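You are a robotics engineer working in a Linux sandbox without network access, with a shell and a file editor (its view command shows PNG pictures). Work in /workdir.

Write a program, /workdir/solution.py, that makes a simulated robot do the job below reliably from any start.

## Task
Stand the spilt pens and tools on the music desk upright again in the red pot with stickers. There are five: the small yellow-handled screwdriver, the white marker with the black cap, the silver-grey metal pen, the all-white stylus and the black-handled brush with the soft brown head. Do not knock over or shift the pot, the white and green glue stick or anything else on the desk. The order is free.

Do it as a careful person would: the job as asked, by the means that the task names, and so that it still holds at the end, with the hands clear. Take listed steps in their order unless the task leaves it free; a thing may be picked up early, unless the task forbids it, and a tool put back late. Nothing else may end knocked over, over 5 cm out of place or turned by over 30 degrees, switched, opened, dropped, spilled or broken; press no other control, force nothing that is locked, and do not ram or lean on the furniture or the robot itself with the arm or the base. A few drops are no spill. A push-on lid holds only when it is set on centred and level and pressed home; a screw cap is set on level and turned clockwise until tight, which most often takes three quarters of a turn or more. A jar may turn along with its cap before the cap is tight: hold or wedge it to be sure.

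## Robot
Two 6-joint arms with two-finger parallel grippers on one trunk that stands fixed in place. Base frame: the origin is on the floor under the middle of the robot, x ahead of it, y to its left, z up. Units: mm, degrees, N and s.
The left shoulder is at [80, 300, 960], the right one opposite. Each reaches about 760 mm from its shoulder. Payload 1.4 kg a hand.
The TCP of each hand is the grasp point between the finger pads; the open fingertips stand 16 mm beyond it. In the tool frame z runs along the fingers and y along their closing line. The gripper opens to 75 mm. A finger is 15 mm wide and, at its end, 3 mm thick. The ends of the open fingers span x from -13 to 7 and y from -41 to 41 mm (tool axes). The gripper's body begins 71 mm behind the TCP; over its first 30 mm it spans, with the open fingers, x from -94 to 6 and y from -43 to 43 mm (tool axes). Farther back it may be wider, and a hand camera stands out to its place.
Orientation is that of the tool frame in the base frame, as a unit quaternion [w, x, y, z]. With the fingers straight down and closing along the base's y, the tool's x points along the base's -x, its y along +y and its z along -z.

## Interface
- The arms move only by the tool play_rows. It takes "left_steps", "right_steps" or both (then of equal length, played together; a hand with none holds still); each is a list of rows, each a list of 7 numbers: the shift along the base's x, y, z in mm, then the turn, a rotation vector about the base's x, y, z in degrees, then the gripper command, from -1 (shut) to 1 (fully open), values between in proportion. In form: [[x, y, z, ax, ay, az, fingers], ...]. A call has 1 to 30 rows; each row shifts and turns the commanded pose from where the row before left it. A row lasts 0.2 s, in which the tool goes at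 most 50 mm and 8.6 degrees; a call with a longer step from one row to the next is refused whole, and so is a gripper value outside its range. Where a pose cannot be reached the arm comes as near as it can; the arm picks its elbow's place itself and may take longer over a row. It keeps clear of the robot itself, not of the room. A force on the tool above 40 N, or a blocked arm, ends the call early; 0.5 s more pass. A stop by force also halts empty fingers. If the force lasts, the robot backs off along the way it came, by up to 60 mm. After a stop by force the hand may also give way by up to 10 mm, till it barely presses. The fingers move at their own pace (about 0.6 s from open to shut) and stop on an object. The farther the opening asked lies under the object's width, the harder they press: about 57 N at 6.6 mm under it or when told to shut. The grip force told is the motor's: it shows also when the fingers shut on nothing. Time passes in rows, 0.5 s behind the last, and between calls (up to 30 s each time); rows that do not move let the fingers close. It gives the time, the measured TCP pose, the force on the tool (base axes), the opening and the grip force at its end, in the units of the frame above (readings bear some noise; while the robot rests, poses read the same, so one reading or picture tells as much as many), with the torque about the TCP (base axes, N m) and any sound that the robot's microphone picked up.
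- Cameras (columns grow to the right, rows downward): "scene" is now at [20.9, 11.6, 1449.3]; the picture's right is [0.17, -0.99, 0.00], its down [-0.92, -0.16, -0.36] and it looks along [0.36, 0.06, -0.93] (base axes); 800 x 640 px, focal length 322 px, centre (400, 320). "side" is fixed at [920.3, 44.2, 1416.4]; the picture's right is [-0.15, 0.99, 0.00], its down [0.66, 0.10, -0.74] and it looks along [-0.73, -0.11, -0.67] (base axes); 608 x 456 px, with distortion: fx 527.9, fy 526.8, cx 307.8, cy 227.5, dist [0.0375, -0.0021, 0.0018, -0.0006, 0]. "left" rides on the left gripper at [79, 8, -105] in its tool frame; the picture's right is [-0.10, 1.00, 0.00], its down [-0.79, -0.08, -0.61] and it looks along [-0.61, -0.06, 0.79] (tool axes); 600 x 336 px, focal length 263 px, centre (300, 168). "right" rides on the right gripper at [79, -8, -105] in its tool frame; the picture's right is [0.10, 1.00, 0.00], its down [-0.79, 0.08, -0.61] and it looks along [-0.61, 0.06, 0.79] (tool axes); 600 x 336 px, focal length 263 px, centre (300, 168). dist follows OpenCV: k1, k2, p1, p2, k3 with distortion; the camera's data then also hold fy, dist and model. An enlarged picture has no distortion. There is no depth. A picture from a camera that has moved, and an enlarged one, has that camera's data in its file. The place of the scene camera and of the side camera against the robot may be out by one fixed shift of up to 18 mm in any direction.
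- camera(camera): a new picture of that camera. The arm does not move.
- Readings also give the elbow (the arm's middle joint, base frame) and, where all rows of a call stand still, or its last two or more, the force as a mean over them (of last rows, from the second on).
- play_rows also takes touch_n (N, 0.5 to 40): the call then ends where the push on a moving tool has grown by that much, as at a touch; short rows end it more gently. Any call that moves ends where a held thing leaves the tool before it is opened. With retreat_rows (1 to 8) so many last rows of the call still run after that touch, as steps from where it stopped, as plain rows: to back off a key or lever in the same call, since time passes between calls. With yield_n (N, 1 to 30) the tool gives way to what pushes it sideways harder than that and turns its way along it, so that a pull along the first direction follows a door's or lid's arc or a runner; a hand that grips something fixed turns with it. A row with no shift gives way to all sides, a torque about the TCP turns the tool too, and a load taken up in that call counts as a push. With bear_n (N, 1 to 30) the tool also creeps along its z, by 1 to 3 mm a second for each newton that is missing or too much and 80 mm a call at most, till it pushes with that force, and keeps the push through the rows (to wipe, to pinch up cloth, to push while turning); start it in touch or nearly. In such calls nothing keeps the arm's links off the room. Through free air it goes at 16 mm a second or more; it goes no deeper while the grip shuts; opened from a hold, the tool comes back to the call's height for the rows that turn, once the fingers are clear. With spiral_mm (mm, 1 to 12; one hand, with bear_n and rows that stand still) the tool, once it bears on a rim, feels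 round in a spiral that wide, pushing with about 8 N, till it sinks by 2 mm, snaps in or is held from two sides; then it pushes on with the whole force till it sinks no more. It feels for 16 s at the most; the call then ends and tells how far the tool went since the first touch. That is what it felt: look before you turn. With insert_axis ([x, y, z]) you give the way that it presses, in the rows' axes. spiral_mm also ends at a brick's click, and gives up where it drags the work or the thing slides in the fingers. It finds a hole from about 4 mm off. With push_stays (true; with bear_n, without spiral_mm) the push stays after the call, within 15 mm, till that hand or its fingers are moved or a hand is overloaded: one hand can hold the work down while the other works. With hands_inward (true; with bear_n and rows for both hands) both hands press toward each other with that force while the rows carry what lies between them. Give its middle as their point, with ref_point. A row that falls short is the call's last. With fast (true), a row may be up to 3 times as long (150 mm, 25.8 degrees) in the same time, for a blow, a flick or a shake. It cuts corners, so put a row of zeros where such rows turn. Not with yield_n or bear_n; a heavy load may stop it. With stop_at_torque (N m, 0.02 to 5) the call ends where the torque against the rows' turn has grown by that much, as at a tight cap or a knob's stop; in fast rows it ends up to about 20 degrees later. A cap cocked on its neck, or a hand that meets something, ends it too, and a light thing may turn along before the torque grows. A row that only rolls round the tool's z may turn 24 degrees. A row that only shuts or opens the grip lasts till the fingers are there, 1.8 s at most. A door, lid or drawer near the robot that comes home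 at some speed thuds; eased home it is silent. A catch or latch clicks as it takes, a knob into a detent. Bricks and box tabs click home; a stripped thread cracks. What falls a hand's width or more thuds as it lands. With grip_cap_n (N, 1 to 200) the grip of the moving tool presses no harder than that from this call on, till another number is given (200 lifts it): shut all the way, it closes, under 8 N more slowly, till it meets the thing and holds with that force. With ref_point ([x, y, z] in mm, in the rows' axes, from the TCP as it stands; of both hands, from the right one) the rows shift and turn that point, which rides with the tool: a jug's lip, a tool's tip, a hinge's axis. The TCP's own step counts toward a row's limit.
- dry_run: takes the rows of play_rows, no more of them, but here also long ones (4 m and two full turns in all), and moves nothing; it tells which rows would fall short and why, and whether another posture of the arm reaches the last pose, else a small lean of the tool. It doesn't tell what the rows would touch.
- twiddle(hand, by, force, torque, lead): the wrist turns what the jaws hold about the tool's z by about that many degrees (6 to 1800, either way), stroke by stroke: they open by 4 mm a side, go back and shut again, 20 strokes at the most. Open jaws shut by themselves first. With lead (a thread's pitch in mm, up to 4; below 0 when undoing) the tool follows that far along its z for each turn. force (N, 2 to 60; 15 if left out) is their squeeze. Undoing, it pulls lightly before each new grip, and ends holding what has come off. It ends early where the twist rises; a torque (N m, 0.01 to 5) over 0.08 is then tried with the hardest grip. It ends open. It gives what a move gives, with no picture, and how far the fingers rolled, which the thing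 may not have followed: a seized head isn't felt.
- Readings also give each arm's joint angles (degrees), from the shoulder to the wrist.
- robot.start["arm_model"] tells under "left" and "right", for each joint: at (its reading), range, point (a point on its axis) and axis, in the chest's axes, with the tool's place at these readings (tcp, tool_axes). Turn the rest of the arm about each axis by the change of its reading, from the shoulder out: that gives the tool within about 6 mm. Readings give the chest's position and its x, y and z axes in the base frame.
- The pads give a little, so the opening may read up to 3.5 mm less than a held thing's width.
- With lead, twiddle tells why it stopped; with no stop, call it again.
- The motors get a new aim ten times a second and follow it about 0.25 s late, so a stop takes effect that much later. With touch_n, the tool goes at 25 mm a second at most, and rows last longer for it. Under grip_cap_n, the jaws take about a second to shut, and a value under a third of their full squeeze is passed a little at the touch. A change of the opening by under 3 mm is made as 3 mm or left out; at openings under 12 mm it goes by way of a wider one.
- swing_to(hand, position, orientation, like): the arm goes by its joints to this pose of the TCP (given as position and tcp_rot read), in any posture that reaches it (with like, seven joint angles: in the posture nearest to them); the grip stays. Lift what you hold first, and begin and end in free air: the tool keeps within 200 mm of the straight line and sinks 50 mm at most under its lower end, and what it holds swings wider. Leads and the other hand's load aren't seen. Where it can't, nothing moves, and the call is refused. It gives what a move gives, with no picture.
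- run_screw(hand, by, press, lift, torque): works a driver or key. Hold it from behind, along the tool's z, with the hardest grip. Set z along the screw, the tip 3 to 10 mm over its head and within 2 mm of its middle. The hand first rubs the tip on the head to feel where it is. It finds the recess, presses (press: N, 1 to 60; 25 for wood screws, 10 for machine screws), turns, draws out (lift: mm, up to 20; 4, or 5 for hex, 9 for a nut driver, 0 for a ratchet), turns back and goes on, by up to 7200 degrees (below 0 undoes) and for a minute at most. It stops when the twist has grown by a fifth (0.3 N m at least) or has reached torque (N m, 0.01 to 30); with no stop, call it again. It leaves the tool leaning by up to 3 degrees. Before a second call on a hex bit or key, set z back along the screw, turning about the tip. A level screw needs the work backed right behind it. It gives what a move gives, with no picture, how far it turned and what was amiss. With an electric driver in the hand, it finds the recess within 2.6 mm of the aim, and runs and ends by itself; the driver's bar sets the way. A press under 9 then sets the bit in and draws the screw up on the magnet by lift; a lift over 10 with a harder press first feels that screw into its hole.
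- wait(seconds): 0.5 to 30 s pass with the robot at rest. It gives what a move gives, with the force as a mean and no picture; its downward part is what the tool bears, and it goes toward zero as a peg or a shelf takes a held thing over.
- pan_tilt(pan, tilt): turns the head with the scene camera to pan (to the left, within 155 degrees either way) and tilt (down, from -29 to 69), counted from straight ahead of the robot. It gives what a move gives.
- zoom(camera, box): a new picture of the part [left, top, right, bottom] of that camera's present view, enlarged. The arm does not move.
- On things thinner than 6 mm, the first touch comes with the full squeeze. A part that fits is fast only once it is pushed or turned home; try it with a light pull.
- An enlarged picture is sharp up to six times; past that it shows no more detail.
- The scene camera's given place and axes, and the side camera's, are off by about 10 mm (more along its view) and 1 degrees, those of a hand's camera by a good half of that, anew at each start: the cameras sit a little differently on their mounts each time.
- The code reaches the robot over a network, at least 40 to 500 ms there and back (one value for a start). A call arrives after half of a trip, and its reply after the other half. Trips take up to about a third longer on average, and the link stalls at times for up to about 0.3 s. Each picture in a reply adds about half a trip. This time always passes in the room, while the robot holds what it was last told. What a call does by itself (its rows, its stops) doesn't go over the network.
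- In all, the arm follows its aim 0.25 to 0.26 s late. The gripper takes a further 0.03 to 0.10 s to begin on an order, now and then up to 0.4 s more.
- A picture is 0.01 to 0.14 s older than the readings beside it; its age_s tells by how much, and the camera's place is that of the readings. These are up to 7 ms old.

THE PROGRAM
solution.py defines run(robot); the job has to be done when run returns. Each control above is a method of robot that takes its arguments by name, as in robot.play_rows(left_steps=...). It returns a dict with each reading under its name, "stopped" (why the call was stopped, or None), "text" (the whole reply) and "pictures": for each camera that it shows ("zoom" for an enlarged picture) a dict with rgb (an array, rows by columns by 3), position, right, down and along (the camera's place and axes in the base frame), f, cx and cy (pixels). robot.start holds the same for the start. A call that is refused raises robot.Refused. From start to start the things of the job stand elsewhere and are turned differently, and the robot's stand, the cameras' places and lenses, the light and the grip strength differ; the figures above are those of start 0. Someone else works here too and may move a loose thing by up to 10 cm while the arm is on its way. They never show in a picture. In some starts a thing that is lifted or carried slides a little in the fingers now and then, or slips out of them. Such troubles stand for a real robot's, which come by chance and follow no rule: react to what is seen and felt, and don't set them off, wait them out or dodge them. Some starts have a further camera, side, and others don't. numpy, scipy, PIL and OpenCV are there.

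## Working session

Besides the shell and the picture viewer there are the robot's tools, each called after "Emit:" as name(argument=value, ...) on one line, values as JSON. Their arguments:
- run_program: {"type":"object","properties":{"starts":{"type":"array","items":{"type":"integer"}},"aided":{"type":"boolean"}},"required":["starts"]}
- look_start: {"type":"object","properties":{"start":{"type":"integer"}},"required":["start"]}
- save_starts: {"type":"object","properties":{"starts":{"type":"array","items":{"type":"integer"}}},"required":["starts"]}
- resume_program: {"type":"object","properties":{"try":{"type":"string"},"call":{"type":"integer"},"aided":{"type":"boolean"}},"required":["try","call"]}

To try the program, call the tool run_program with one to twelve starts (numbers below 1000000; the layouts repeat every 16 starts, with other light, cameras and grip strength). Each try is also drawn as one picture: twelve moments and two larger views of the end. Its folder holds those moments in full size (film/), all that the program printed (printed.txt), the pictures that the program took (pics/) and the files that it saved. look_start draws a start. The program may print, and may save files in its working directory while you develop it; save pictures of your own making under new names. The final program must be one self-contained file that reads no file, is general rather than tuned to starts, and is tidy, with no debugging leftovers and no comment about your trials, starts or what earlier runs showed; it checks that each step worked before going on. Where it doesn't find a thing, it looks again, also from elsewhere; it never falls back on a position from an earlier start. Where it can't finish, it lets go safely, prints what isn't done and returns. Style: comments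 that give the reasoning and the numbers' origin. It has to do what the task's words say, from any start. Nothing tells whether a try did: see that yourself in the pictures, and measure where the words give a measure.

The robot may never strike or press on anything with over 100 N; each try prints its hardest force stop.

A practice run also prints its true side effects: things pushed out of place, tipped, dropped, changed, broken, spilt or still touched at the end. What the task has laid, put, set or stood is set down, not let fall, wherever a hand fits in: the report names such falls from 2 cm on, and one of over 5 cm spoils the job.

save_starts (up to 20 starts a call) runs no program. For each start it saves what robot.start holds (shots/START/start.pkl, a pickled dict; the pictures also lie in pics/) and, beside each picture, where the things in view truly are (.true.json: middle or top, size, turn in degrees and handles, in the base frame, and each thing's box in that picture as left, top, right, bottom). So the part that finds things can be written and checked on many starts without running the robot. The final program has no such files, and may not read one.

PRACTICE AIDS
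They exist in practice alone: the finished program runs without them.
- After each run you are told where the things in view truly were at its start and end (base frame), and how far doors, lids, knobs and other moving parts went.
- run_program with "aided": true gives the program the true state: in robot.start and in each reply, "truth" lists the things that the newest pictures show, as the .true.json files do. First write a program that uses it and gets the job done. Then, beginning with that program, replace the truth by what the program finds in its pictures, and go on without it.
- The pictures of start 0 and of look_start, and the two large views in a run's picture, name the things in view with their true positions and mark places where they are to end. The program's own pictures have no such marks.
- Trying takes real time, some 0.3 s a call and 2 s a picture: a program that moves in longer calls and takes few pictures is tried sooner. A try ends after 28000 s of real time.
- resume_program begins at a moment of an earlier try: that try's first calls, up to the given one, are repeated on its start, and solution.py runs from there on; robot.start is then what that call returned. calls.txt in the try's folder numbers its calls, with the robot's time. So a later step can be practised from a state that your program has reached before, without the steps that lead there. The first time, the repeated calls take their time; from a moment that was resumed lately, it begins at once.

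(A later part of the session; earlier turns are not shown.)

Emit:
run_program(starts=[0])

```text
start 0: the program ran to its end; ended at 14 s after 12 calls; force stops 0; side effects: none; picture: runs/005_start0/film.png
truly, at the start (base frame, mm): make-up brush middle [492.0, 58.0, 766.0], turned 150.0 degrees; pen pot middle [535.0, -97.0, 805.0], turned -162.0 degrees; small screwdriver middle [295.0, -90.0, 756.0], turned -90.0 degrees; fine marker middle [320.0, 110.0, 756.0], turned -90.0 degrees; steel pen middle [297.0, 85.0, 755.0], turned -90.0 degrees; stylus middle [293.0, 33.0, 754.0], turned -90.0 degrees; mouse main button middle [394.0, 285.0, 776.0], slid to -0.0 (shut 0.0, open 1.0); keypad minus key middle [402.0, 324.0, 777.0], slid to -0.0 (shut 0.0, open 4.0); keypad plus key middle [373.0, 324.0, 777.0], slid to -0.0 (shut 0.0, open 4.0); mouse wheel middle [398.0, 269.0, 776.0], turned to -0.0 degrees (shut 0.0, open 360.0); keypad star key middle [402.0, 343.0, 777.0], slid to -0.0 (shut 0.0, open 4.0); keypad nine key middle [383.0, 343.0, 777.0], slid to -0.0 (shut 0.0, open 4.0); mouse menu button middle [402.0, 253.0, 776.0], slid to -0.0 (shut 0.0, open 1.0); keypad six key middle [364.0, 343.0, 777.0], slid to -0.0 (shut 0.0, open 4.0); keypad slash key middle [402.0, 361.0, 777.0], slid to -0.0 (shut 0.0, open 4.0); keypad eight key middle [383.0, 362.0, 777.0], slid to -0.0 (shut 0.0, open 4.0)
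truly, at the end (base frame, mm): make-up brush middle [492.0, 58.0, 766.0], turned 150.0 degrees; pen pot middle [535.0, -97.0, 805.0], turned -162.0 degrees; small screwdriver middle [295.0, -90.0, 756.0], turned -90.0 degrees; fine marker middle [320.0, 110.0, 756.0], turned -90.0 degrees; steel pen middle [297.0, 85.0, 755.0], turned -90.0 degrees; stylus middle [293.0, 33.0, 754.0], turned -90.0 degrees; mouse main button middle [394.0, 285.0, 776.0], slid to -0.0 (shut 0.0, open 1.0); keypad minus key middle [402.0, 324.0, 777.0], slid to -0.0 (shut 0.0, open 4.0); keypad plus key middle [373.0, 324.0, 777.0], slid to -0.0 (shut 0.0, open 4.0); mouse wheel middle [398.0, 269.0, 776.0], turned to -0.0 degrees (shut 0.0, open 360.0); keypad star key middle [402.0, 343.0, 777.0], slid to -0.0 (shut 0.0, open 4.0); keypad nine key middle [383.0, 343.0, 777.0], slid to -0.0 (shut 0.0, open 4.0); mouse menu button middle [402.0, 253.0, 776.0], slid to -0.0 (shut 0.0, open 1.0); keypad six key middle [364.0, 343.0, 777.0], slid to -0.0 (shut 0.0, open 4.0); keypad slash key middle [402.0, 361.0, 777.0], slid to -0.0 (shut 0.0, open 4.0); keypad eight key middle [383.0, 362.0, 777.0], slid to -0.0 (shut 0.0, open 4.0)
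truly, parts that move: mouse main button slides from 0 (shut) to 1 (open) mm: -0 at the start, -0 to -0 on the way, -0 at the end; keypad minus key slides from 0 (shut) to 4 (open) mm: -0 at the start, -0 to -0 on the way, -0 at the end; keypad plus key slides from 0 (shut) to 4 (open) mm: -0 at the start, -0 to -0 on the way, -0 at the end; mouse wheel turns from 0 (shut) to 360 (open) degrees: -0 at the start, -0 to -0 on the way, -0 at the end; keypad star key slides from 0 (shut) to 4 (open) mm: -0 at the start, -0 to -0 on the way, -0 at the end; keypad nine key slides from 0 (shut) to 4 (open) mm: -0 at the start, -0 to -0 on the way, -0 at the end; mouse menu button slides from 0 (shut) to 1 (open) mm: -0 at the start, -0 to -0 on the way, -0 at the end; keypad six key slides from 0 (shut) to 4 (open) mm: -0 at the start, -0 to -0 on the way, -0 at the end
sw 3.9 [ 333.2   60.5 1120.5] [0.002 1.    0.011] [4.6, 3.1, 0.3] 75.0 [32.3, 6.2, 0.0, 115.4, -32.9, 32.4, 50.6] None []
g 5.0 [ 332.2   60.9 1119.9] [-0.     1.     0.009] [2.5, 1.7, -0.5] 75.0 [32.4, 6.2, 0.0, 115.4, -32.5, 32.4, 50.6] None []
sw 6.9 [ 332.2   60.9 1119.9] [-0.     1.     0.009] [3.4, 1.8, -1.1] 75.0 [32.4, 6.2, 0.0, 115.4, -32.5, 32.4, 50.6] None []
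g 8.6 [ 331.9   60.5 1119.4] [-0.003  1.     0.008] [1.5, 0.7, 0.1] 0.0 [32.4, 6.2, 0.0, 115.5, -32.6, 32.2, 50.6] None []
it found no way there; nothing moved
sw 11.4 [ 332.3   61.  1119.1] [-0.005  1.     0.009] [1.7, 1.6, 0.4] 0.0 [38.4, -5.0, 0.0, 125.5, -31.2, 38.1, -39.3] None []
g 12.8 [ 332.1   61.1 1119.3] [-0.007  1.     0.009] [2.5, 1.4, 0.4] 26.0 [38.4, -5.0, 0.0, 125.5, -31.2, 38.1, -39.5] None []
```

```bash
cd /workdir; cat > t4.py <<'E'
import pickle,numpy as np,cv2
from scipy.spatial.transform import Rotation as Rot
log=pickle.load(open('runs/005_start0/log.pkl','rb'))
def proj(c,p):
    d=p-c['position']; return np.array([c['cx']+c['f']*(d@c['right'])/(d@c['along']),c['cy']+c['f']*(d@c['down'])/(d@c['along'])])
ims=[]
for k,(r,c) in enumerate(log):
    q=r['right_tcp_rot']; R=Rot.from_quat([q[1],q[2],q[3],q[0]]).as_matrix(); p=np.array(r['right_position'])
    im=np.clip((c['rgb']/255.)**0.6*255,0,255).astype(np.uint8).copy()
    for a in range(-100,121,20):
        for z in range(-200,21,20):
            if k==0: continue
            u=proj(c,p+R@(np.array([a,0,z]) if k<2 else np.array([0,a,z])))
            cv2.circle(im,tuple(int(x) for x in u),3 if a==0 or z==0 else 1,(255,0,0) if a==0 and z==0 else (0,255,0),-1)
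    ims.append(im)
cv2.imwrite('v.png',np.hstack(ims[1:])[:,:,::-1])
E
python3 t4.py
```

```text
(no output)
```

View /workdir/v.png

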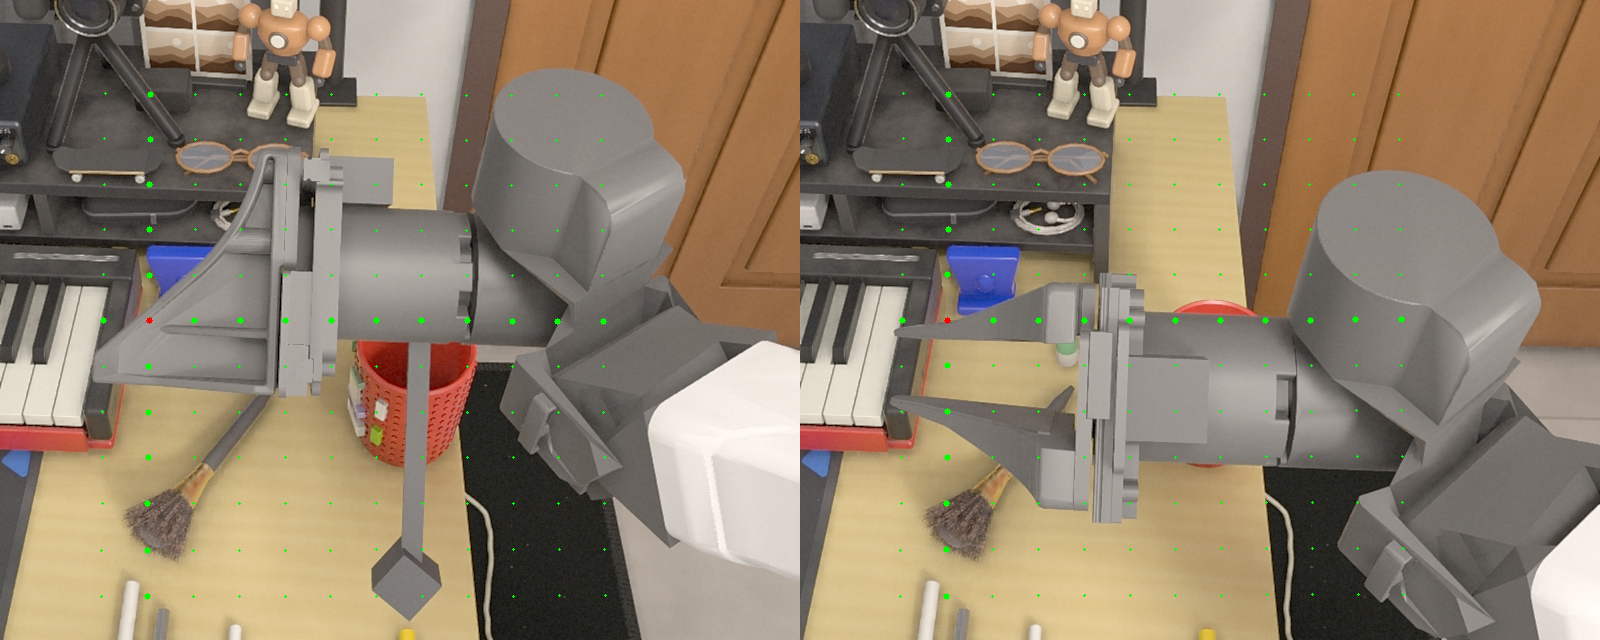

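```bash
cd /workdir; mkdir -p parts; cat > parts/xbase.py <<'E'
import numpy as np, pickle, time, cv2
from scipy.spatial.transform import Rotation as Rot
UP=np.array([0,0,1.])
def pose(r,h='right'):
    q=r[h+'_tcp_rot']; return np.array(r[h+'_position']), Rot.from_quat([q[1],q[2],q[3],q[0]]).as_matrix()
def pickR(udir,a,cfg=1):
    u=np.array([np.cos(np.radians(udir)),np.sin(np.radians(udir)),0]); a=np.radians(a)
    z=np.array([0,0,-1])*np.cos(a)+u*np.sin(a); x=cfg*(u*np.cos(a)+np.array([0,0,1])*np.sin(a))
    return np.c_[x,np.cross(z,x),z]
def placeR(az,a,cfg=1):
    h=np.array([np.cos(np.radians(az)),np.sin(np.radians(az)),0]); a=np.radians(a)
    z=h*np.cos(a)+np.array([0,0,-1])*np.sin(a); x=cfg*(np.array([0,0,-1])*np.cos(a)-h*np.sin(a))
    return np.c_[x,np.cross(z,x),z]
class X:
    def __init__(s,robot,h):
        s.rb=robot; s.h=h; s.r=robot.start; s.p,s.R=pose(s.r,h); s.g=1; s.log=[]
    def go(s,p,R=None,g=None,step=30,hold=0,tag='',**kw):
        R=s.R if R is None else R; p=np.array(p,float)
        if g is not None: s.g=g
        w=np.degrees(Rot.from_matrix(R@s.R.T).as_rotvec()); d=p-s.p
        n=int(max(1,np.ceil(np.linalg.norm(d)/step),np.ceil(np.linalg.norm(w)/7)))
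        rows=[[*map(float,d/n),*map(float,w/n),s.g]]*n+[[0,0,0,0,0,0,s.g]]*hold
        s.r=s.rb.play_rows(**{s.h+'_steps':rows},**kw); s.p,s.R=p,R
        s.show(tag); return s.r
    def show(s,tag):
        m,M=pose(s.r,s.h)
        print(f"{tag:8s} t{s.r['time_s']:6.1f} cmd {np.round(s.p,1)} err {np.round(m-s.p,1)} rot {np.round(np.degrees(Rot.from_matrix(M@s.R.T).as_rotvec()),1)} F {s.r[s.h+'_wrist_force']} gap {s.r[s.h+'_finger_gap']} {s.r[s.h+'_finger_force']} q {s.r[s.h+'_joint angles']}",s.r['stopped'] or '')
    def wait(s,t,tag='wait'):
        s.r=s.rb.wait(seconds=t); s.show(tag)
    def pic(s,cam=None,box=None,tag=''):
        cam=cam or s.h
        r=s.rb.camera(camera=cam) if box is None else s.rb.zoom(camera=cam,box=box)
        c=list(r['pictures'].values())[0]
        s.log.append(dict(tag=tag,cam=cam,c=c,r={k:v for k,v in s.r.items() if k!='pictures'},truth=r.get('truth'),hand=s.h)); return r
E
cat parts/xbase.py > solution.py; cat >> solution.py <<'E'
def run(robot):
    x=X(robot,'right')
    x.go([370,-250,900],tag='a')
    x.go([330,-20,870],pickR(180,0),tag='b')
    x.wait(1);x.wait(3)
    x.pic(tag='0')
    x.go([330,-20,820],tag='down'); x.wait(1)
    x.pic(tag='1')
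    for d in ([0,3,0],[0,3,0],[0,-3,0],[0,-3,0],[0,-3,0],[3,0,0],[3,0,0],[-3,0,0],[-3,0,0],[-3,0,0],[0,0,-10],[0,0,-10],[0,0,3],[0,0,3],[0,0,3],[0,0,10]):
        x.go(x.p+d,tag=''.join(map(str,d)))
    x.go([300,0,850],pickR(180,15),tag='c'); x.pic(tag='2')
    x.go([330,20,860],pickR(220,0),tag='c'); x.pic(tag='3')
    x.go([330,20,880],pickR(140,-15),tag='c'); x.pic(tag='4')
    x.go([300,-20,900],pickR(180,0),tag='c'); x.pic(tag='5')
    x.go([370,-250,900],pickR(180,0),tag='a')
    y=X(robot,'left')
    y.go([330,80,870],pickR(180,0),tag='b'); y.pic(tag='0')
    y.go([320,60,850],pickR(180,15),tag='b'); y.pic(tag='1')
    y.go([330,60,860],pickR(140,0),tag='b'); y.pic(tag='2')
    y.go([330,60,880],pickR(220,-15),tag='b'); y.pic(tag='3')
    pickle.dump(x.log+y.log,open('log.pkl','wb'))
E
```

```text
(no output)
```

Emit:
run_program(starts=[0,6,13], aided=true)

```text
start 0: the program ran to its end; ended at 60 s after 41 calls; force stops 0; side effects: none; picture: runs/006_start0/film.png
truly, at the start (base frame, mm): make-up brush middle [492.0, 58.0, 766.0], turned 150.0 degrees; pen pot middle [535.0, -97.0, 805.0], turned -162.0 degrees; small screwdriver middle [295.0, -90.0, 756.0], turned -90.0 degrees; fine marker middle [320.0, 110.0, 756.0], turned -90.0 degrees; steel pen middle [297.0, 85.0, 755.0], turned -90.0 degrees; stylus middle [293.0, 33.0, 754.0], turned -90.0 degrees; mouse main button middle [394.0, 285.0, 776.0], slid to -0.0 (shut 0.0, open 1.0); keypad minus key middle [402.0, 324.0, 777.0], slid to -0.0 (shut 0.0, open 4.0); keypad plus key middle [373.0, 324.0, 777.0], slid to -0.0 (shut 0.0, open 4.0); mouse wheel middle [398.0, 269.0, 776.0], turned to -0.0 degrees (shut 0.0, open 360.0); keypad star key middle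 [402.0, 343.0, 777.0], slid to -0.0 (shut 0.0, open 4.0); keypad nine key middle [383.0, 343.0, 777.0], slid to -0.0 (shut 0.0, open 4.0); mouse menu button middle [402.0, 253.0, 776.0], slid to -0.0 (shut 0.0, open 1.0); keypad six key middle [364.0, 343.0, 777.0], slid to -0.0 (shut 0.0, open 4.0); keypad slash key middle [402.0, 361.0, 777.0], slid to -0.0 (shut 0.0, open 4.0); keypad eight key middle [383.0, 362.0, 777.0], slid to -0.0 (shut 0.0, open 4.0)
truly, at the end (base frame, mm): make-up brush middle [492.0, 58.0, 766.0], turned 150.0 degrees; pen pot middle [535.0, -97.0, 805.0], turned -162.0 degrees; small screwdriver middle [295.0, -90.0, 756.0], turned -90.0 degrees; fine marker middle [320.0, 110.0, 756.0], turned -90.0 degrees; steel pen middle [297.0, 85.0, 755.0], turned -90.0 degrees; stylus middle [293.0, 33.0, 754.0], turned -90.0 degrees; mouse menu button middle [402.0, 253.0, 776.0], slid to -0.0 (shut 0.0, open 1.0); computer mouse middle [367.0, 261.0, 772.0], turned -76.0 degrees; mouse wheel middle [398.0, 269.0, 776.0], turned to -0.0 degrees (shut 0.0, open 360.0); guitar pick middle [488.0, 215.0, 753.0], turned -60.0 degrees; mouse main button middle [394.0, 285.0, 776.0], slid to -0.0 (shut 0.0, open 1.0); glue stick cap middle [600.0, 20.0, 823.0], turned -90.0 degrees; last c piano key middle [569.0, 171.0, 794.0], turned to -0.0 degrees (shut 0.0, open 3.0); highest b piano key middle [561.0, 192.0, 794.0], turned to -0.0 degrees (shut 0.0, open 3.0); glue stick middle [600.0, 20.0, 780.0], turned -90.0 degrees; keypad enter key middle [335.0, 324.0, 777.0], slid to -0.0 (shut 0.0, open 4.0)
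truly, parts that move: mouse main button slides from 0 (shut) to 1 (open) mm: -0 at the start, -0 to -0 on the way, -0 at the end; keypad minus key slides from 0 (shut) to 4 (open) mm: -0 at the start, -0 to -0 on the way, -0 at the end; keypad plus key slides from 0 (shut) to 4 (open) mm: -0 at the start, -0 to -0 on the way, -0 at the end; mouse wheel turns from 0 (shut) to 360 (open) degrees: -0 at the start, -0 to -0 on the way, -0 at the end; keypad star key slides from 0 (shut) to 4 (open) mm: -0 at the start, -0 to -0 on the way, -0 at the end; keypad nine key slides from 0 (shut) to 4 (open) mm: -0 at the start, -0 to -0 on the way, -0 at the end; mouse menu button slides from 0 (shut) to 1 (open) mm: -0 at the start, -0 to -0 on the way, -0 at the end; keypad six key slides from 0 (shut) to 4 (open) mm: -0 at the start, -0 to -0 on the way, -0 at the end
 
-300     t  25.8 cmd [327. -23. 820.] err [-0.2 -1.1 -3.7] rot [-0.3  0.8  0.2] F [4.6, 4.0, -1.0] gap 75.0 0.3 q [41.5, 40.1, 0.0, 88.5, 52.1, 89.7, 41.3] 
00-10    t  26.9 cmd [327. -23. 810.] err [1.3 0.6 2. ] rot [0.3 0.1 0.2] F [2.0, 0.3, 0.7] gap 75.0 0.2 q [41.5, 40.2, 0.0, 89.3, 50.4, 89.7, 41.3] 
00-10    t  28.1 cmd [327. -23. 800.] err [2.2 2.2 6. ] rot [ 0.8 -0.3  0.2] F [0.2, -0.5, 2.7] gap 75.0 0.1 q [41.6, 40.5, 0.0, 90.2, 48.5, 89.7, 41.4] 
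003      t  29.2 cmd [327. -23. 803.] err [2.2 2.1 3.1] rot [ 0.8 -0.3  0.2] F [0.9, -0.4, 1.8] gap 75.0 0.0 q [41.6, 40.5, 0.0, 90.2, 48.5, 89.7, 41.4] 
003      t  30.4 cmd [327. -23. 806.] err [0.7 1.  0.2] rot [ 0.5 -0.   0.2] F [-1.0, -2.6, -1.1] gap 75.0 0.1 q [41.6, 40.5, 0.0, 90.2, 49.0, 89.7, 41.4] 
003      t  31.5 cmd [327. -23. 809.] err [-0.8 -0.3 -2.3] rot [0.2 0.3 0.2] F [-1.6, -1.4, -0.4] gap 75.0 0.1 q [41.6, 40.5, 0.0, 90.2, 49.5, 89.7, 41.4] 
0010     t  32.7 cmd [327. -23. 819.] err [-3.5 -2.5 -7.6] rot [-0.6  1.1  0.2] F [0.8, -0.7, -3.5] gap 75.0 0.1 q [41.6, 40.2, 0.0, 89.6, 51.4, 89.7, 41.5] 
c        t  34.2 cmd [300.   0. 850.] err [ 1.  -2.1  2.4] rot [-0.  -0.5 -0.1] F [-4.4, -5.3, 0.0] gap 75.0 0.0 q [42.4, 46.5, 0.0, 72.6, 71.7, 80.2, 41.6] 
c        t  37.2 cmd [330.  20. 860.] err [-1.8 -1.2 -4.7] rot [-0.7  0.9 -0.5] F [6.0, 5.9, 0.3] gap 75.0 0.1 q [48.8, 47.9, 0.0, 65.4, 67.8, 89.8, 9.3] 
c        t  41.3 cmd [330.  20. 880.] err [ 1.4  1.1 -5. ] rot [-0.2  0.6 -0.2] F [2.4, 2.7, 1.4] gap 75.0 0.1 q [49.7, 36.1, 0.0, 79.7, 64.7, 104.6, 89.8] 
c        t  44.3 cmd [300. -20. 900.] err [-0.1  1.2 -5.1] rot [-0.6  0.  -0.3] F [0.4, 0.8, -0.5] gap 75.0 0.0 q [44.9, 30.6, 0.0, 85.0, 64.8, 90.4, 45.2] 
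a        t  47.7 cmd [ 370. -250.  900.] err [-2.2 -0.5 -1.4] rot [-0.7  0.3 -0.5] F [-4.3, -0.1, -1.9] gap 75.0 0.1 q [8.2, 20.9, 0.0, 98.5, 61.0, 90.6, 8.8] 
b        t  50.3 cmd [330.  80. 870.] err [0.7 1.6 1.5] rot [ 0.1 -0.3 -0.2] F [-4.4, 3.9, -1.9] gap 75.0 0.0 q [34.9, 27.9, 0.0, 94.7, 57.2, 90.3, 34.7] 
b        t  52.5 cmd [320.  60. 850.] err [-0.6  0.8  2.6] rot [ 0.1 -0.4  0.1] F [-6.2, 2.0, -0.6] gap 75.0 0.0 q [34.8, 41.8, 0.0, 81.0, 69.4, 81.8, 34.1] 
b        t  55.5 cmd [330.  60. 860.] err [ 0.3  0.7 -2.7] rot [0.1 0.7 0.5] F [4.9, -4.0, -1.1] gap 75.0 0.1 q [41.2, 34.3, 0.0, 88.3, 58.0, 89.7, 1.6] 
b        t  59.5 cmd [330.  60. 880.] err [ 1.9 -1.  -2.8] rot [-0.   0.4  0.1] F [3.9, -2.6, -0.6] gap 75.0 0.0 q [41.5, 22.8, 0.0, 99.5, 55.8, 104.6, 81.5]

start 6: the program ran to its end; ended at 45 s after 41 calls; force stops 0; side effects: none; picture: runs/006_start6/film.png
truly, at the start (base frame, mm): make-up brush middle [525.0, 85.0, 766.0], turned 170.0 degrees; pen pot middle [565.0, -102.0, 805.0], turned 83.0 degrees; small screwdriver middle [295.0, -90.0, 756.0], turned -90.0 degrees; fine marker middle [320.0, 110.0, 756.0], turned -90.0 degrees; steel pen middle [297.0, 85.0, 755.0], turned -90.0 degrees; stylus middle [293.0, 33.0, 754.0], turned -90.0 degrees; keypad minus key middle [402.0, 324.0, 777.0], slid to -0.0 (shut 0.0, open 4.0); mouse main button middle [394.0, 285.0, 776.0], slid to -0.0 (shut 0.0, open 1.0); keypad plus key middle [373.0, 324.0, 777.0], slid to -0.0 (shut 0.0, open 4.0); mouse wheel middle [398.0, 269.0, 776.0], turned to -0.0 degrees (shut 0.0, open 360.0); keypad star key middle [402.0, 343.0, 777.0], slid to -0.0 (shut 0.0, open 4.0); keypad nine key middle [383.0, 343.0, 777.0], slid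 to -0.0 (shut 0.0, open 4.0); keypad six key middle [364.0, 343.0, 777.0], slid to -0.0 (shut 0.0, open 4.0); mouse menu button middle [402.0, 253.0, 776.0], slid to -0.0 (shut 0.0, open 1.0); keypad slash key middle [402.0, 361.0, 777.0], slid to -0.0 (shut 0.0, open 4.0); keypad eight key middle [383.0, 362.0, 777.0], slid to -0.0 (shut 0.0, open 4.0)
truly, at the end (base frame, mm): make-up brush middle [525.0, 85.0, 766.0], turned 170.0 degrees; pen pot middle [565.0, -102.0, 805.0], turned 83.0 degrees; small screwdriver middle [295.0, -90.0, 756.0], turned -90.0 degrees; fine marker middle [320.0, 110.0, 756.0], turned -90.0 degrees; steel pen middle [297.0, 85.0, 755.0], turned -90.0 degrees; stylus middle [293.0, 33.0, 754.0], turned -90.0 degrees; mouse menu button middle [402.0, 253.0, 776.0], slid to -0.0 (shut 0.0, open 1.0); computer mouse middle [367.0, 261.0, 772.0], turned -76.0 degrees; mouse wheel middle [398.0, 269.0, 776.0], turned to -0.0 degrees (shut 0.0, open 360.0); mouse main button middle [394.0, 285.0, 776.0], slid to -0.0 (shut 0.0, open 1.0); guitar pick middle [488.0, 215.0, 753.0], turned -60.0 degrees; last c piano key middle [569.0, 171.0, 794.0], turned to -0.0 degrees (shut 0.0, open 3.0); highest b piano key middle [561.0, 192.0, 794.0], turned to -0.0 degrees (shut 0.0, open 3.0); glue stick cap middle [600.0, 20.0, 823.0], turned -90.0 degrees; keypad enter key middle [335.0, 324.0, 777.0], slid to -0.0 (shut 0.0, open 4.0); keypad plus key middle [373.0, 324.0, 777.0], slid to -0.0 (shut 0.0, open 4.0)
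truly, parts that move: keypad minus key slides from 0 (shut) to 4 (open) mm: -0 at the start, -0 to -0 on the way, -0 at the end; mouse main button slides from 0 (shut) to 1 (open) mm: -0 at the start, -0 to -0 on the way, -0 at the end; keypad plus key slides from 0 (shut) to 4 (open) mm: -0 at the start, -0 to -0 on the way, -0 at the end; mouse wheel turns from 0 (shut) to 360 (open) degrees: -0 at the start, -0 to -0 on the way, -0 at the end; keypad star key slides from 0 (shut) to 4 (open) mm: -0 at the start, -0 to -0 on the way, -0 at the end; keypad nine key slides from 0 (shut) to 4 (open) mm: -0 at the start, -0 to -0 on the way, -0 at the end; keypad six key slides from 0 (shut) to 4 (open) mm: -0 at the start, -0 to -0 on the way, -0 at the end; mouse menu button slides from 0 (shut) to 1 (open) mm: -0 at the start, -0 to -0 on the way, -0 at the end
  t  19.6 cmd [327. -23. 820.] err [-0.7 -2.  -4.8] rot [-0.3  0.6  0.2] F [5.8, 5.1, -1.5] gap 75.0 0.1 q [41.5, 39.9, 0.0, 89.0, 51.8, 89.9, 41.3] 
00-10    t  20.4 cmd [327. -23. 810.] err [2.2 1.5 2. ] rot [ 0.3 -0.3  0.2] F [1.4, -0.6, 1.3] gap 75.0 0.1 q [41.6, 40.1, 0.0, 89.4, 50.0, 89.9, 41.4] 
00-10    t  21.2 cmd [327. -23. 800.] err [2.3 1.6 4.5] rot [ 0.6 -0.5  0.2] F [-0.6, -0.3, 2.5] gap 75.0 0.0 q [41.6, 40.6, 0.0, 90.3, 48.3, 89.9, 41.4] 
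003      t  22.1 cmd [327. -23. 803.] err [2.  1.6 1.9] rot [ 0.5 -0.3  0.3] F [1.0, -0.3, 0.5] gap 75.0 0.1 q [41.7, 40.6, 0.0, 90.3, 48.4, 89.9, 41.4] 
003      t  22.9 cmd [327. -23. 806.] err [ 0.4  0.3 -0.7] rot [ 0.2 -0.1  0.3] F [0.3, -0.6, -0.4] gap 75.0 0.1 q [41.6, 40.6, 0.0, 90.3, 48.9, 89.9, 41.4] 
003      t  23.7 cmd [327. -23. 809.] err [-0.9 -0.8 -3.3] rot [0.  0.2 0.3] F [0.1, -0.7, -1.0] gap 75.0 0.0 q [41.6, 40.5, 0.0, 90.3, 49.4, 89.9, 41.4] 
0010     t  24.5 cmd [327. -23. 819.] err [-3.3 -3.4 -8.4] rot [-0.7  1.   0.3] F [-1.9, -1.6, -1.7] gap 75.0 0.1 q [41.6, 40.2, 0.0, 89.7, 51.2, 89.9, 41.4] 
c        t  25.7 cmd [300.   0. 850.] err [ 1.6 -1.2  1.3] rot [ 0.1 -0.6 -0. ] F [-5.5, -4.4, -0.3] gap 75.0 0.2 q [42.6, 46.7, 0.0, 72.4, 71.5, 80.3, 41.7] 
c        t  27.9 cmd [330.  20. 860.] err [-1.6 -1.9 -6.2] rot [-0.5  0.9 -0.4] F [-1.3, -1.3, -1.4] gap 75.0 0.1 q [48.7, 47.7, 0.0, 66.2, 67.1, 89.7, 9.1] 
c        t  31.0 cmd [330.  20. 880.] err [ 0.8  1.  -5.2] rot [-0.   0.5  0.2] F [0.1, -0.4, -0.3] gap 75.0 0.0 q [49.8, 35.8, 0.0, 80.2, 64.2, 104.7, 89.6] 
c        t  33.2 cmd [300. -20. 900.] err [-1.1  0.3 -4.6] rot [-0.6  0.3 -0.1] F [-2.0, -1.3, -1.7] gap 75.0 0.1 q [44.8, 30.5, 0.0, 85.2, 64.9, 90.2, 44.9] 
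a        t  35.8 cmd [ 370. -250.  900.] err [ 0.5 -0.5 -0.3] rot [-0.5  0.1 -0.2] F [-6.3, -1.0, -0.9] gap 75.0 0.0 q [8.1, 21.2, 0.0, 97.8, 61.2, 90.5, 8.4] 
b        t  38.0 cmd [330.  80. 870.] err [-1.7  0.8  1.5] rot [-0.2  0.  -0.5] F [-4.4, 3.0, -0.8] gap 75.0 0.2 q [35.0, 27.8, 0.0, 94.9, 57.2, 89.8, 34.7] 
b        t  39.4 cmd [320.  60. 850.] err [0.  0.9 1.5] rot [ 0.1 -0.5 -0. ] F [-6.5, 3.5, 0.1] gap 75.0 0.0 q [34.8, 42.0, 0.0, 80.9, 69.3, 81.9, 34.0] 
b        t  41.5 cmd [330.  60. 860.] err [ 0. -1. -4.] rot [0.1 0.7 0.5] F [4.2, -3.6, 0.3] gap 75.0 0.1 q [41.3, 34.4, 0.0, 88.2, 57.9, 89.6, 1.8] 
b        t  44.7 cmd [330.  60. 880.] err [ 2.6 -1.5 -2.3] rot [-0.   0.2 -0. ] F [5.8, -5.2, 0.5] gap 75.0 0.1 q [41.5, 22.8, 0.0, 99.4, 55.7, 104.7, 81.2]

start 13: the program ran to its end; ended at 52 s after 41 calls; force stops 0; side effects: none; picture: runs/006_start13/film.png
truly, at the start (base frame, mm): make-up brush middle [490.0, 80.0, 766.0], turned -90.0 degrees; pen pot middle [583.0, -57.0, 805.0], turned 102.0 degrees; small screwdriver middle [295.0, -90.0, 756.0], turned -90.0 degrees; fine marker middle [320.0, 110.0, 756.0], turned -90.0 degrees; steel pen middle [297.0, 85.0, 755.0], turned -90.0 degrees; stylus middle [293.0, 33.0, 754.0], turned -90.0 degrees; mouse main button middle [394.0, 285.0, 776.0], slid to -0.0 (shut 0.0, open 1.0); keypad minus key middle [402.0, 324.0, 777.0], slid to -0.0 (shut 0.0, open 4.0); mouse wheel middle [398.0, 269.0, 776.0], turned to -0.0 degrees (shut 0.0, open 360.0); keypad plus key middle [373.0, 324.0, 777.0], slid to -0.0 (shut 0.0, open 4.0); keypad star key middle [402.0, 343.0, 777.0], slid to -0.0 (shut 0.0, open 4.0); keypad nine key middle [383.0, 343.0, 777.0], slid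 to -0.0 (shut 0.0, open 4.0); mouse menu button middle [402.0, 253.0, 776.0], slid to -0.0 (shut 0.0, open 1.0); keypad six key middle [364.0, 343.0, 777.0], slid to -0.0 (shut 0.0, open 4.0); keypad slash key middle [402.0, 361.0, 777.0], slid to -0.0 (shut 0.0, open 4.0); keypad eight key middle [383.0, 362.0, 777.0], slid to -0.0 (shut 0.0, open 4.0)
truly, at the end (base frame, mm): make-up brush middle [490.0, 80.0, 766.0], turned -90.0 degrees; pen pot middle [583.0, -57.0, 805.0], turned 102.0 degrees; small screwdriver middle [295.0, -90.0, 756.0], turned -90.0 degrees; fine marker middle [320.0, 110.0, 756.0], turned -90.0 degrees; steel pen middle [297.0, 85.0, 755.0], turned -90.0 degrees; stylus middle [293.0, 33.0, 754.0], turned -90.0 degrees; mouse menu button middle [402.0, 253.0, 776.0], slid to -0.0 (shut 0.0, open 1.0); computer mouse middle [367.0, 261.0, 772.0], turned -76.0 degrees; mouse wheel middle [398.0, 269.0, 776.0], turned to -0.0 degrees (shut 0.0, open 360.0); mouse main button middle [394.0, 285.0, 776.0], slid to -0.0 (shut 0.0, open 1.0); guitar pick middle [488.0, 215.0, 753.0], turned -60.0 degrees; last c piano key middle [569.0, 171.0, 794.0], turned to -0.0 degrees (shut 0.0, open 3.0); highest b piano key middle [561.0, 192.0, 794.0], turned to -0.0 degrees (shut 0.0, open 3.0); glue stick cap middle [600.0, 20.0, 823.0], turned -90.0 degrees; keypad enter key middle [335.0, 324.0, 777.0], slid to -0.0 (shut 0.0, open 4.0); keypad plus key middle [373.0, 324.0, 777.0], slid to -0.0 (shut 0.0, open 4.0)
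truly, parts that move: mouse main button slides from 0 (shut) to 1 (open) mm: -0 at the start, -0 to -0 on the way, -0 at the end; keypad minus key slides from 0 (shut) to 4 (open) mm: -0 at the start, -0 to -0 on the way, -0 at the end; mouse wheel turns from 0 (shut) to 360 (open) degrees: -0 at the start, -0 to -0 on the way, -0 at the end; keypad plus key slides from 0 (shut) to 4 (open) mm: -0 at the start, -0 to -0 on the way, -0 at the end; keypad star key slides from 0 (shut) to 4 (open) mm: -0 at the start, -0 to -0 on the way, -0 at the end; keypad nine key slides from 0 (shut) to 4 (open) mm: -0 at the start, -0 to -0 on the way, -0 at the end; mouse menu button slides from 0 (shut) to 1 (open) mm: -0 at the start, -0 to -0 on the way, -0 at the end; keypad six key slides from 0 (shut) to 4 (open) mm: -0 at the start, -0 to -0 on the way, -0 at the end
22.0 cmd [327. -23. 820.] err [-0.6 -1.7 -4.8] rot [-0.5  0.7  0.1] F [3.1, 3.3, -0.7] gap 74.9 0.2 q [41.5, 40.0, 0.0, 88.8, 51.9, 89.9, 41.5] 
00-10    t  23.0 cmd [327. -23. 810.] err [0.9 0.  1.5] rot [ 0.1 -0.   0.1] F [0.7, -0.6, 1.1] gap 74.9 0.1 q [41.6, 40.1, 0.0, 89.5, 50.3, 89.9, 41.5] 
00-10    t  23.9 cmd [327. -23. 800.] err [3.5 2.6 6.2] rot [ 0.8 -0.7  0.1] F [-1.3, -1.7, 3.3] gap 74.9 0.1 q [41.6, 40.5, 0.0, 90.1, 48.4, 89.9, 41.5] 
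003      t  24.9 cmd [327. -23. 803.] err [3.  1.8 3.7] rot [ 0.7 -0.6  0.1] F [0.7, 0.8, -0.6] gap 74.9 0.1 q [41.6, 40.4, 0.0, 90.2, 48.5, 89.9, 41.5] 
003      t  25.8 cmd [327. -23. 806.] err [1.6 0.9 1. ] rot [ 0.5 -0.2  0.1] F [3.4, 1.2, -0.3] gap 74.9 0.0 q [41.6, 40.4, 0.0, 90.2, 49.0, 89.9, 41.5] 
003      t  26.8 cmd [327. -23. 809.] err [ 0.8 -0.5 -1.8] rot [ 0.2 -0.   0.1] F [1.4, 1.0, -0.8] gap 74.9 0.0 q [41.6, 40.4, 0.0, 90.1, 49.4, 89.9, 41.5] 
0010     t  27.7 cmd [327. -23. 819.] err [-4.  -4.7 -8.3] rot [-0.8  1.   0.1] F [-0.4, -0.1, -2.9] gap 74.9 0.1 q [41.5, 40.1, 0.0, 90.0, 51.2, 89.9, 41.4] 
c        t  29.1 cmd [300.   0. 850.] err [ 2.2 -1.1  2.3] rot [ 0.  -0.5  0.1] F [-5.9, -6.5, -0.3] gap 74.9 0.0 q [42.5, 47.0, 0.0, 71.8, 72.0, 80.3, 41.4] 
c        t  31.6 cmd [330.  20. 860.] err [-0.1 -0.8 -5.5] rot [-0.3  0.9 -0.4] F [-1.3, -2.3, -0.6] gap 74.9 0.0 q [48.7, 48.0, 0.0, 65.5, 67.4, 89.5, 9.0] 
c        t  35.3 cmd [330.  20. 880.] err [ 0.9  1.3 -5.1] rot [ 0.   0.6 -0. ] F [6.5, 7.9, -0.1] gap 74.9 0.0 q [49.8, 35.9, 0.0, 80.0, 64.4, 104.6, 89.7] 
c        t  37.8 cmd [300. -20. 900.] err [-1.1  0.6 -6.1] rot [-0.6  0.2  0.1] F [0.1, 1.9, -1.6] gap 74.9 0.1 q [44.9, 30.6, 0.0, 85.3, 64.7, 90.3, 44.8] 
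a        t  40.8 cmd [ 370. -250.  900.] err [-2.6 -0.9 -2.3] rot [-0.6  0.3  0. ] F [-2.9, 0.5, -0.7] gap 74.9 0.0 q [8.2, 20.8, 0.0, 98.8, 60.7, 90.5, 8.2] 
b        t  43.1 cmd [330.  80. 870.] err [-1.8  1.6  1.2] rot [-0.3 -0.3 -0.2] F [-2.6, 2.7, -0.8] gap 74.9 0.2 q [35.0, 27.3, 0.0, 95.7, 56.5, 90.0, 34.8] 
b        t  44.9 cmd [320.  60. 850.] err [-0.4 -0.1  1.7] rot [ 0.1 -0.5 -0. ] F [-8.4, 5.1, 0.1] gap 74.9 0.0 q [35.0, 41.9, 0.0, 80.9, 69.2, 81.9, 34.1] 
b        t  47.5 cmd [330.  60. 860.] err [ 0.   0.4 -3.8] rot [-0.   0.6  0.6] F [5.7, -4.7, -0.4] gap 74.9 0.1 q [41.2, 34.3, 0.0, 88.5, 57.8, 89.6, 1.8] 
b        t  51.1 cmd [330.  60. 880.] err [ 0.9 -0.8 -3.6] rot [-0.2  0.5  0.1] F [5.3, -3.9, -0.2] gap 74.9 0.0 q [41.5, 22.6, 0.0, 99.9, 55.5, 104.4, 81.3]
```

```bash
cd /workdir; cut -c1-110 runs/006_start0/printed.txt | head -16; cat > t5.py <<'E'
import pickle,numpy as np,cv2,sys
def proj(c,p):
    d=p-c['position']; return np.array([c['cx']+c['f']*(d@c['right'])/(d@c['along']),c['cy']+c['f']*(d@c['down'])/(d@c['along'])])
P=[(390,110,756),(250,110,756),(370.5,85,755),(223.5,85,755),(360.5,33,754.5),(225.5,33,754.5),(360,-90,756),(230,-90,756),(600,20,836)]
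ims=[]
for s in (0,6,13):
    log=pickle.load(open(f'runs/006_start{s}/log.pkl','rb'))
    row=[]
    for k in (0,2,4,7):
        c=log[k]['c']; im=c['rgb'].copy()
        for p in P:
            u=proj(c,np.array(p)); cv2.circle(im,(int(u[0]),int(u[1])),3,(255,0,255),-1)
        row.append(cv2.resize(im,None,fx=0.8,fy=0.8,interpolation=cv2.INTER_AREA))
    ims.append(np.hstack(row))
cv2.imwrite('v.png',np.vstack(ims)[:,:,::-1])
E
python3 t5.py
```

```text
a        t   1.2 cmd [ 370. -250.  900.] err [ 3.1 -0.6 -2.2] rot [ 0.1 -0.1  0.2] F [6.2, 0.6, 0.3] gap 75.0 
b        t   3.7 cmd [330. -20. 870.] err [-1.3  0.9  2. ] rot [ 0.5 -0.1  0.3] F [-5.2, -6.1, -0.9] gap 75.0 
wait     t   5.7 cmd [330. -20. 870.] err [-1.1  0.9  2.1] rot [ 0.6 -0.1  0.3] F [-4.0, -2.5, -0.1] gap 75.0 
wait     t   9.6 cmd [330. -20. 870.] err [-0.9  1.   2.1] rot [ 0.6 -0.1  0.3] F [-3.4, -2.7, -0.1] gap 75.0 
down     t  11.6 cmd [330. -20. 820.] err [1.5 3.5 5.5] rot [ 0.7 -0.3  0.2] F [1.2, 0.5, 1.9] gap 75.0 0.1 q 
wait     t  13.6 cmd [330. -20. 820.] err [1.4 3.5 5.4] rot [ 0.7 -0.2  0.2] F [0.7, -0.8, 1.5] gap 75.0 0.1 q
030      t  15.4 cmd [330. -17. 820.] err [0.2 1.  3.5] rot [ 0.5 -0.   0.2] F [-1.6, -1.4, 1.1] gap 75.0 0.1 
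030      t  16.5 cmd [330. -14. 820.] err [-0.2  0.5  3.1] rot [ 0.5 -0.   0.2] F [-4.4, -5.9, 0.6] gap 75.0 0
0-30     t  17.7 cmd [330. -17. 820.] err [0.9 2.7 3.3] rot [ 0.5 -0.1  0. ] F [3.0, 2.2, 0.5] gap 75.0 0.1 q 
0-30     t  18.8 cmd [330. -20. 820.] err [-1.3  2.6  0.3] rot [0.2 0.3 0. ] F [1.8, 1.4, 0.2] gap 75.0 0.1 q 
0-30     t  20.0 cmd [330. -23. 820.] err [-2.7  1.5 -2.9] rot [-0.1  0.7  0. ] F [3.7, 3.1, -1.1] gap 75.0 0.
300      t  21.1 cmd [333. -23. 820.] err [-3.7 -0.1 -2.9] rot [-0.2  0.7  0. ] F [-4.7, -2.7, -0.2] gap 75.0 
300      t  22.3 cmd [336. -23. 820.] err [-3.4  0.9 -1. ] rot [0.2 0.3 0. ] F [-3.0, -1.8, 0.3] gap 75.0 0.0 
-300     t  23.4 cmd [333. -23. 820.] err [-0.8  1.3 -0.9] rot [0.2 0.3 0.1] F [0.6, 1.1, -0.4] gap 75.0 0.1 q
-300     t  24.6 cmd [330. -23. 820.] err [-0.9  0.3 -2.9] rot [-0.1  0.6  0.2] F [3.2, 2.0, 0.2] gap 75.0 0.1
-300     t  25.8 cmd [327. -23. 820.] err [-0.2 -1.1 -3.7] rot [-0.3  0.8  0.2] F [4.6, 4.0, -1.0] gap 75.0 0.
```

View /workdir/v.png

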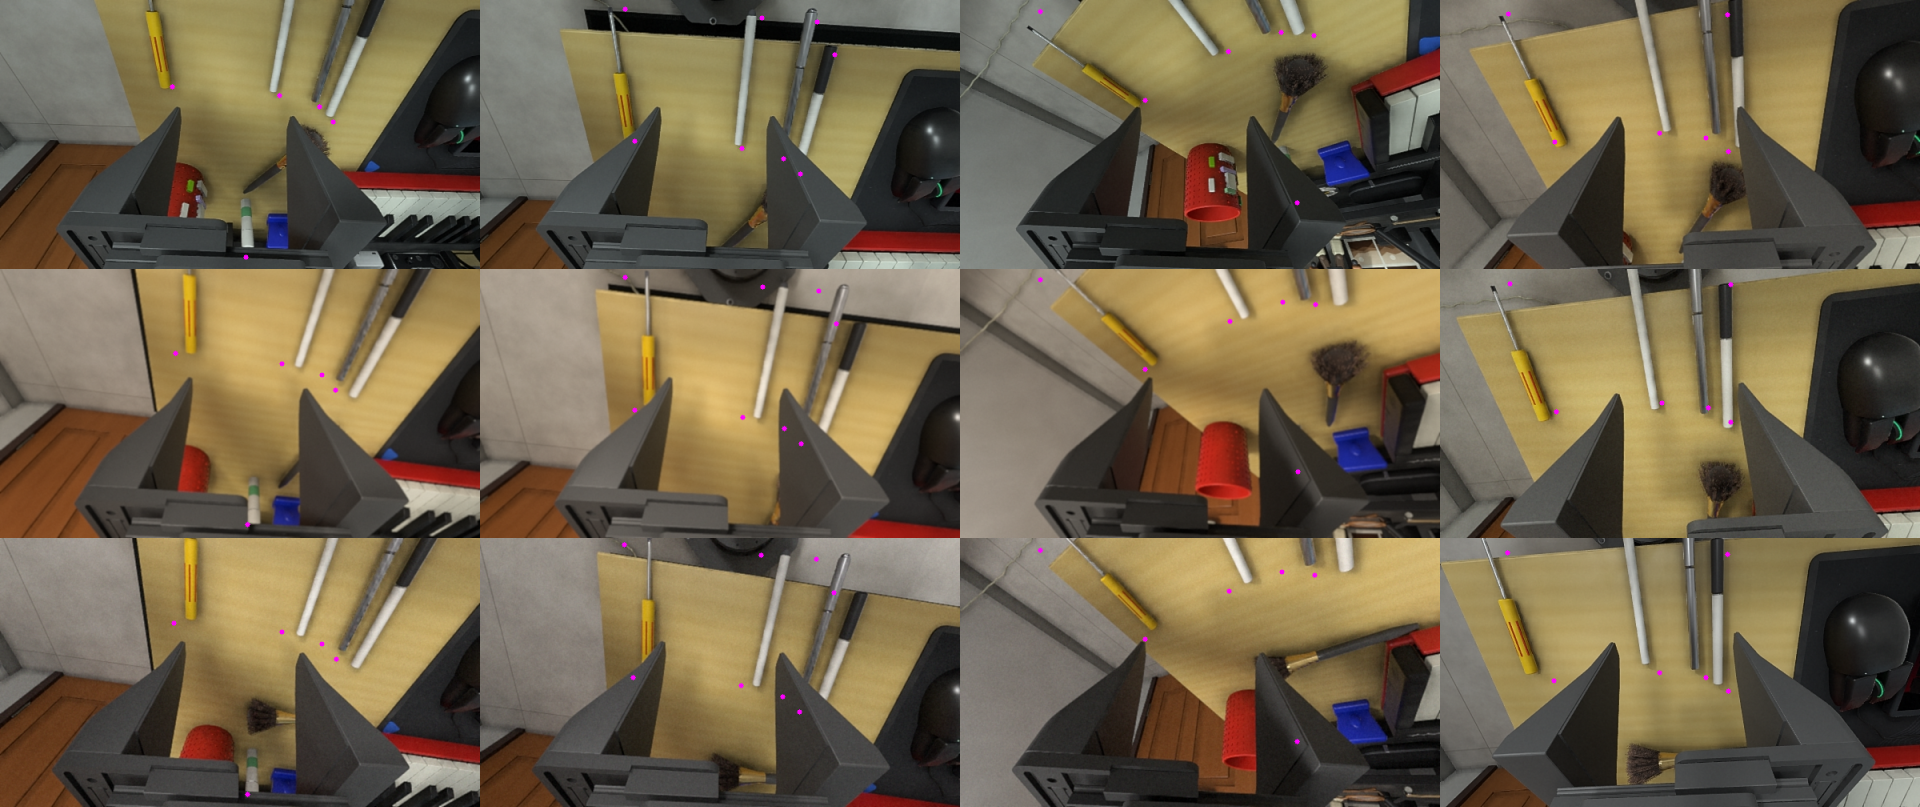

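```bash
cd /workdir; cat > t6.py <<'E'
import pickle,numpy as np,cv2,glob,json
def proj(c,p):
    d=p-c['position']; z=d@c['along']; return np.stack([c['cx']+c['f']*(d@c['right'])/z,c['cy']+c['f']*(d@c['down'])/z],-1)
def wood(rgb):
    c=rgb.reshape(-1,3).astype(float)+1
    gr,bg=c[:,1]/c[:,0],c[:,2]/c[:,1]
    like=(gr>0.72)&(gr<1.12)&(bg>0.33)&(bg<0.76)&(c[:,1]>60)
    return np.median(c[like],0),like.sum()
ims=[];ims2=[]
for s in list(range(32)):
    d=pickle.load(open(f'shots/{s}/start.pkl','rb')); c=d['pictures']['scene']
    X,Y=np.meshgrid(np.arange(700,150,-2.),np.arange(230,-230,-2.),indexing='ij')
    u=proj(c,np.stack([X,Y,0*X+755],-1)).astype(np.float32)
    im=cv2.remap(c['rgb'],u[...,0]-.5,u[...,1]-.5,cv2.INTER_LINEAR)
    w,n=wood(im); wr,_=wood(d['pictures']['right']['rgb']); wl,_=wood(d['pictures']['left']['rgb'])
    if s%3==0: print(s,w,np.round([w[1]/w[0],w[2]/w[1]],2),wr,wl)
    q=(im+6.)/(w+6); b=np.log(q[...,2]/q[...,1]); r=np.log(q[...,0]/q[...,1]); l=q[...,1]
    ims.append(im); ims2.append(np.clip(np.stack([128+r*250,l*128,128+b*200],-1),0,255).astype(np.uint8))
cv2.imwrite('v.png',np.vstack([np.hstack(ims[i*8:i*8+8]) for i in range(4)]+[np.hstack(ims2[i*8:i*8+8]) for i in (1,)])[:,:,::-1])
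E
python3 t6.py
```

```text
0 [177. 146.  86.] [0.82 0.59] [172. 158. 100.] [196. 169. 101.]
3 [173. 152.  97.] [0.88 0.64] [194. 165. 104.] [176. 163. 105.]
6 [195. 174. 108.] [0.89 0.62] [221. 185. 112.] [196. 173. 105.]
9 [191. 163. 101.] [0.85 0.62] [203. 169. 107.] [209. 173. 106.]
12 [182. 155.  95.] [0.85 0.61] [234. 191. 118.] [240. 208. 132.]
15 [165. 152.  95.] [0.92 0.62] [167. 138.  85.] [193. 167. 103.]
18 [210. 181. 114.] [0.86 0.63] [240. 206. 130.] [221. 192. 121.]
21 [194. 165. 103.] [0.85 0.62] [206. 181. 116.] [239. 212. 135.]
24 [200. 173. 108.] [0.86 0.62] [220. 192. 120.] [215. 191. 120.]
27 [189. 151.  87.] [0.8  0.58] [190. 165. 100.] [208. 174. 104.]
30 [188. 166. 104.] [0.88 0.63] [204. 179. 114.] [225. 194. 120.]
```

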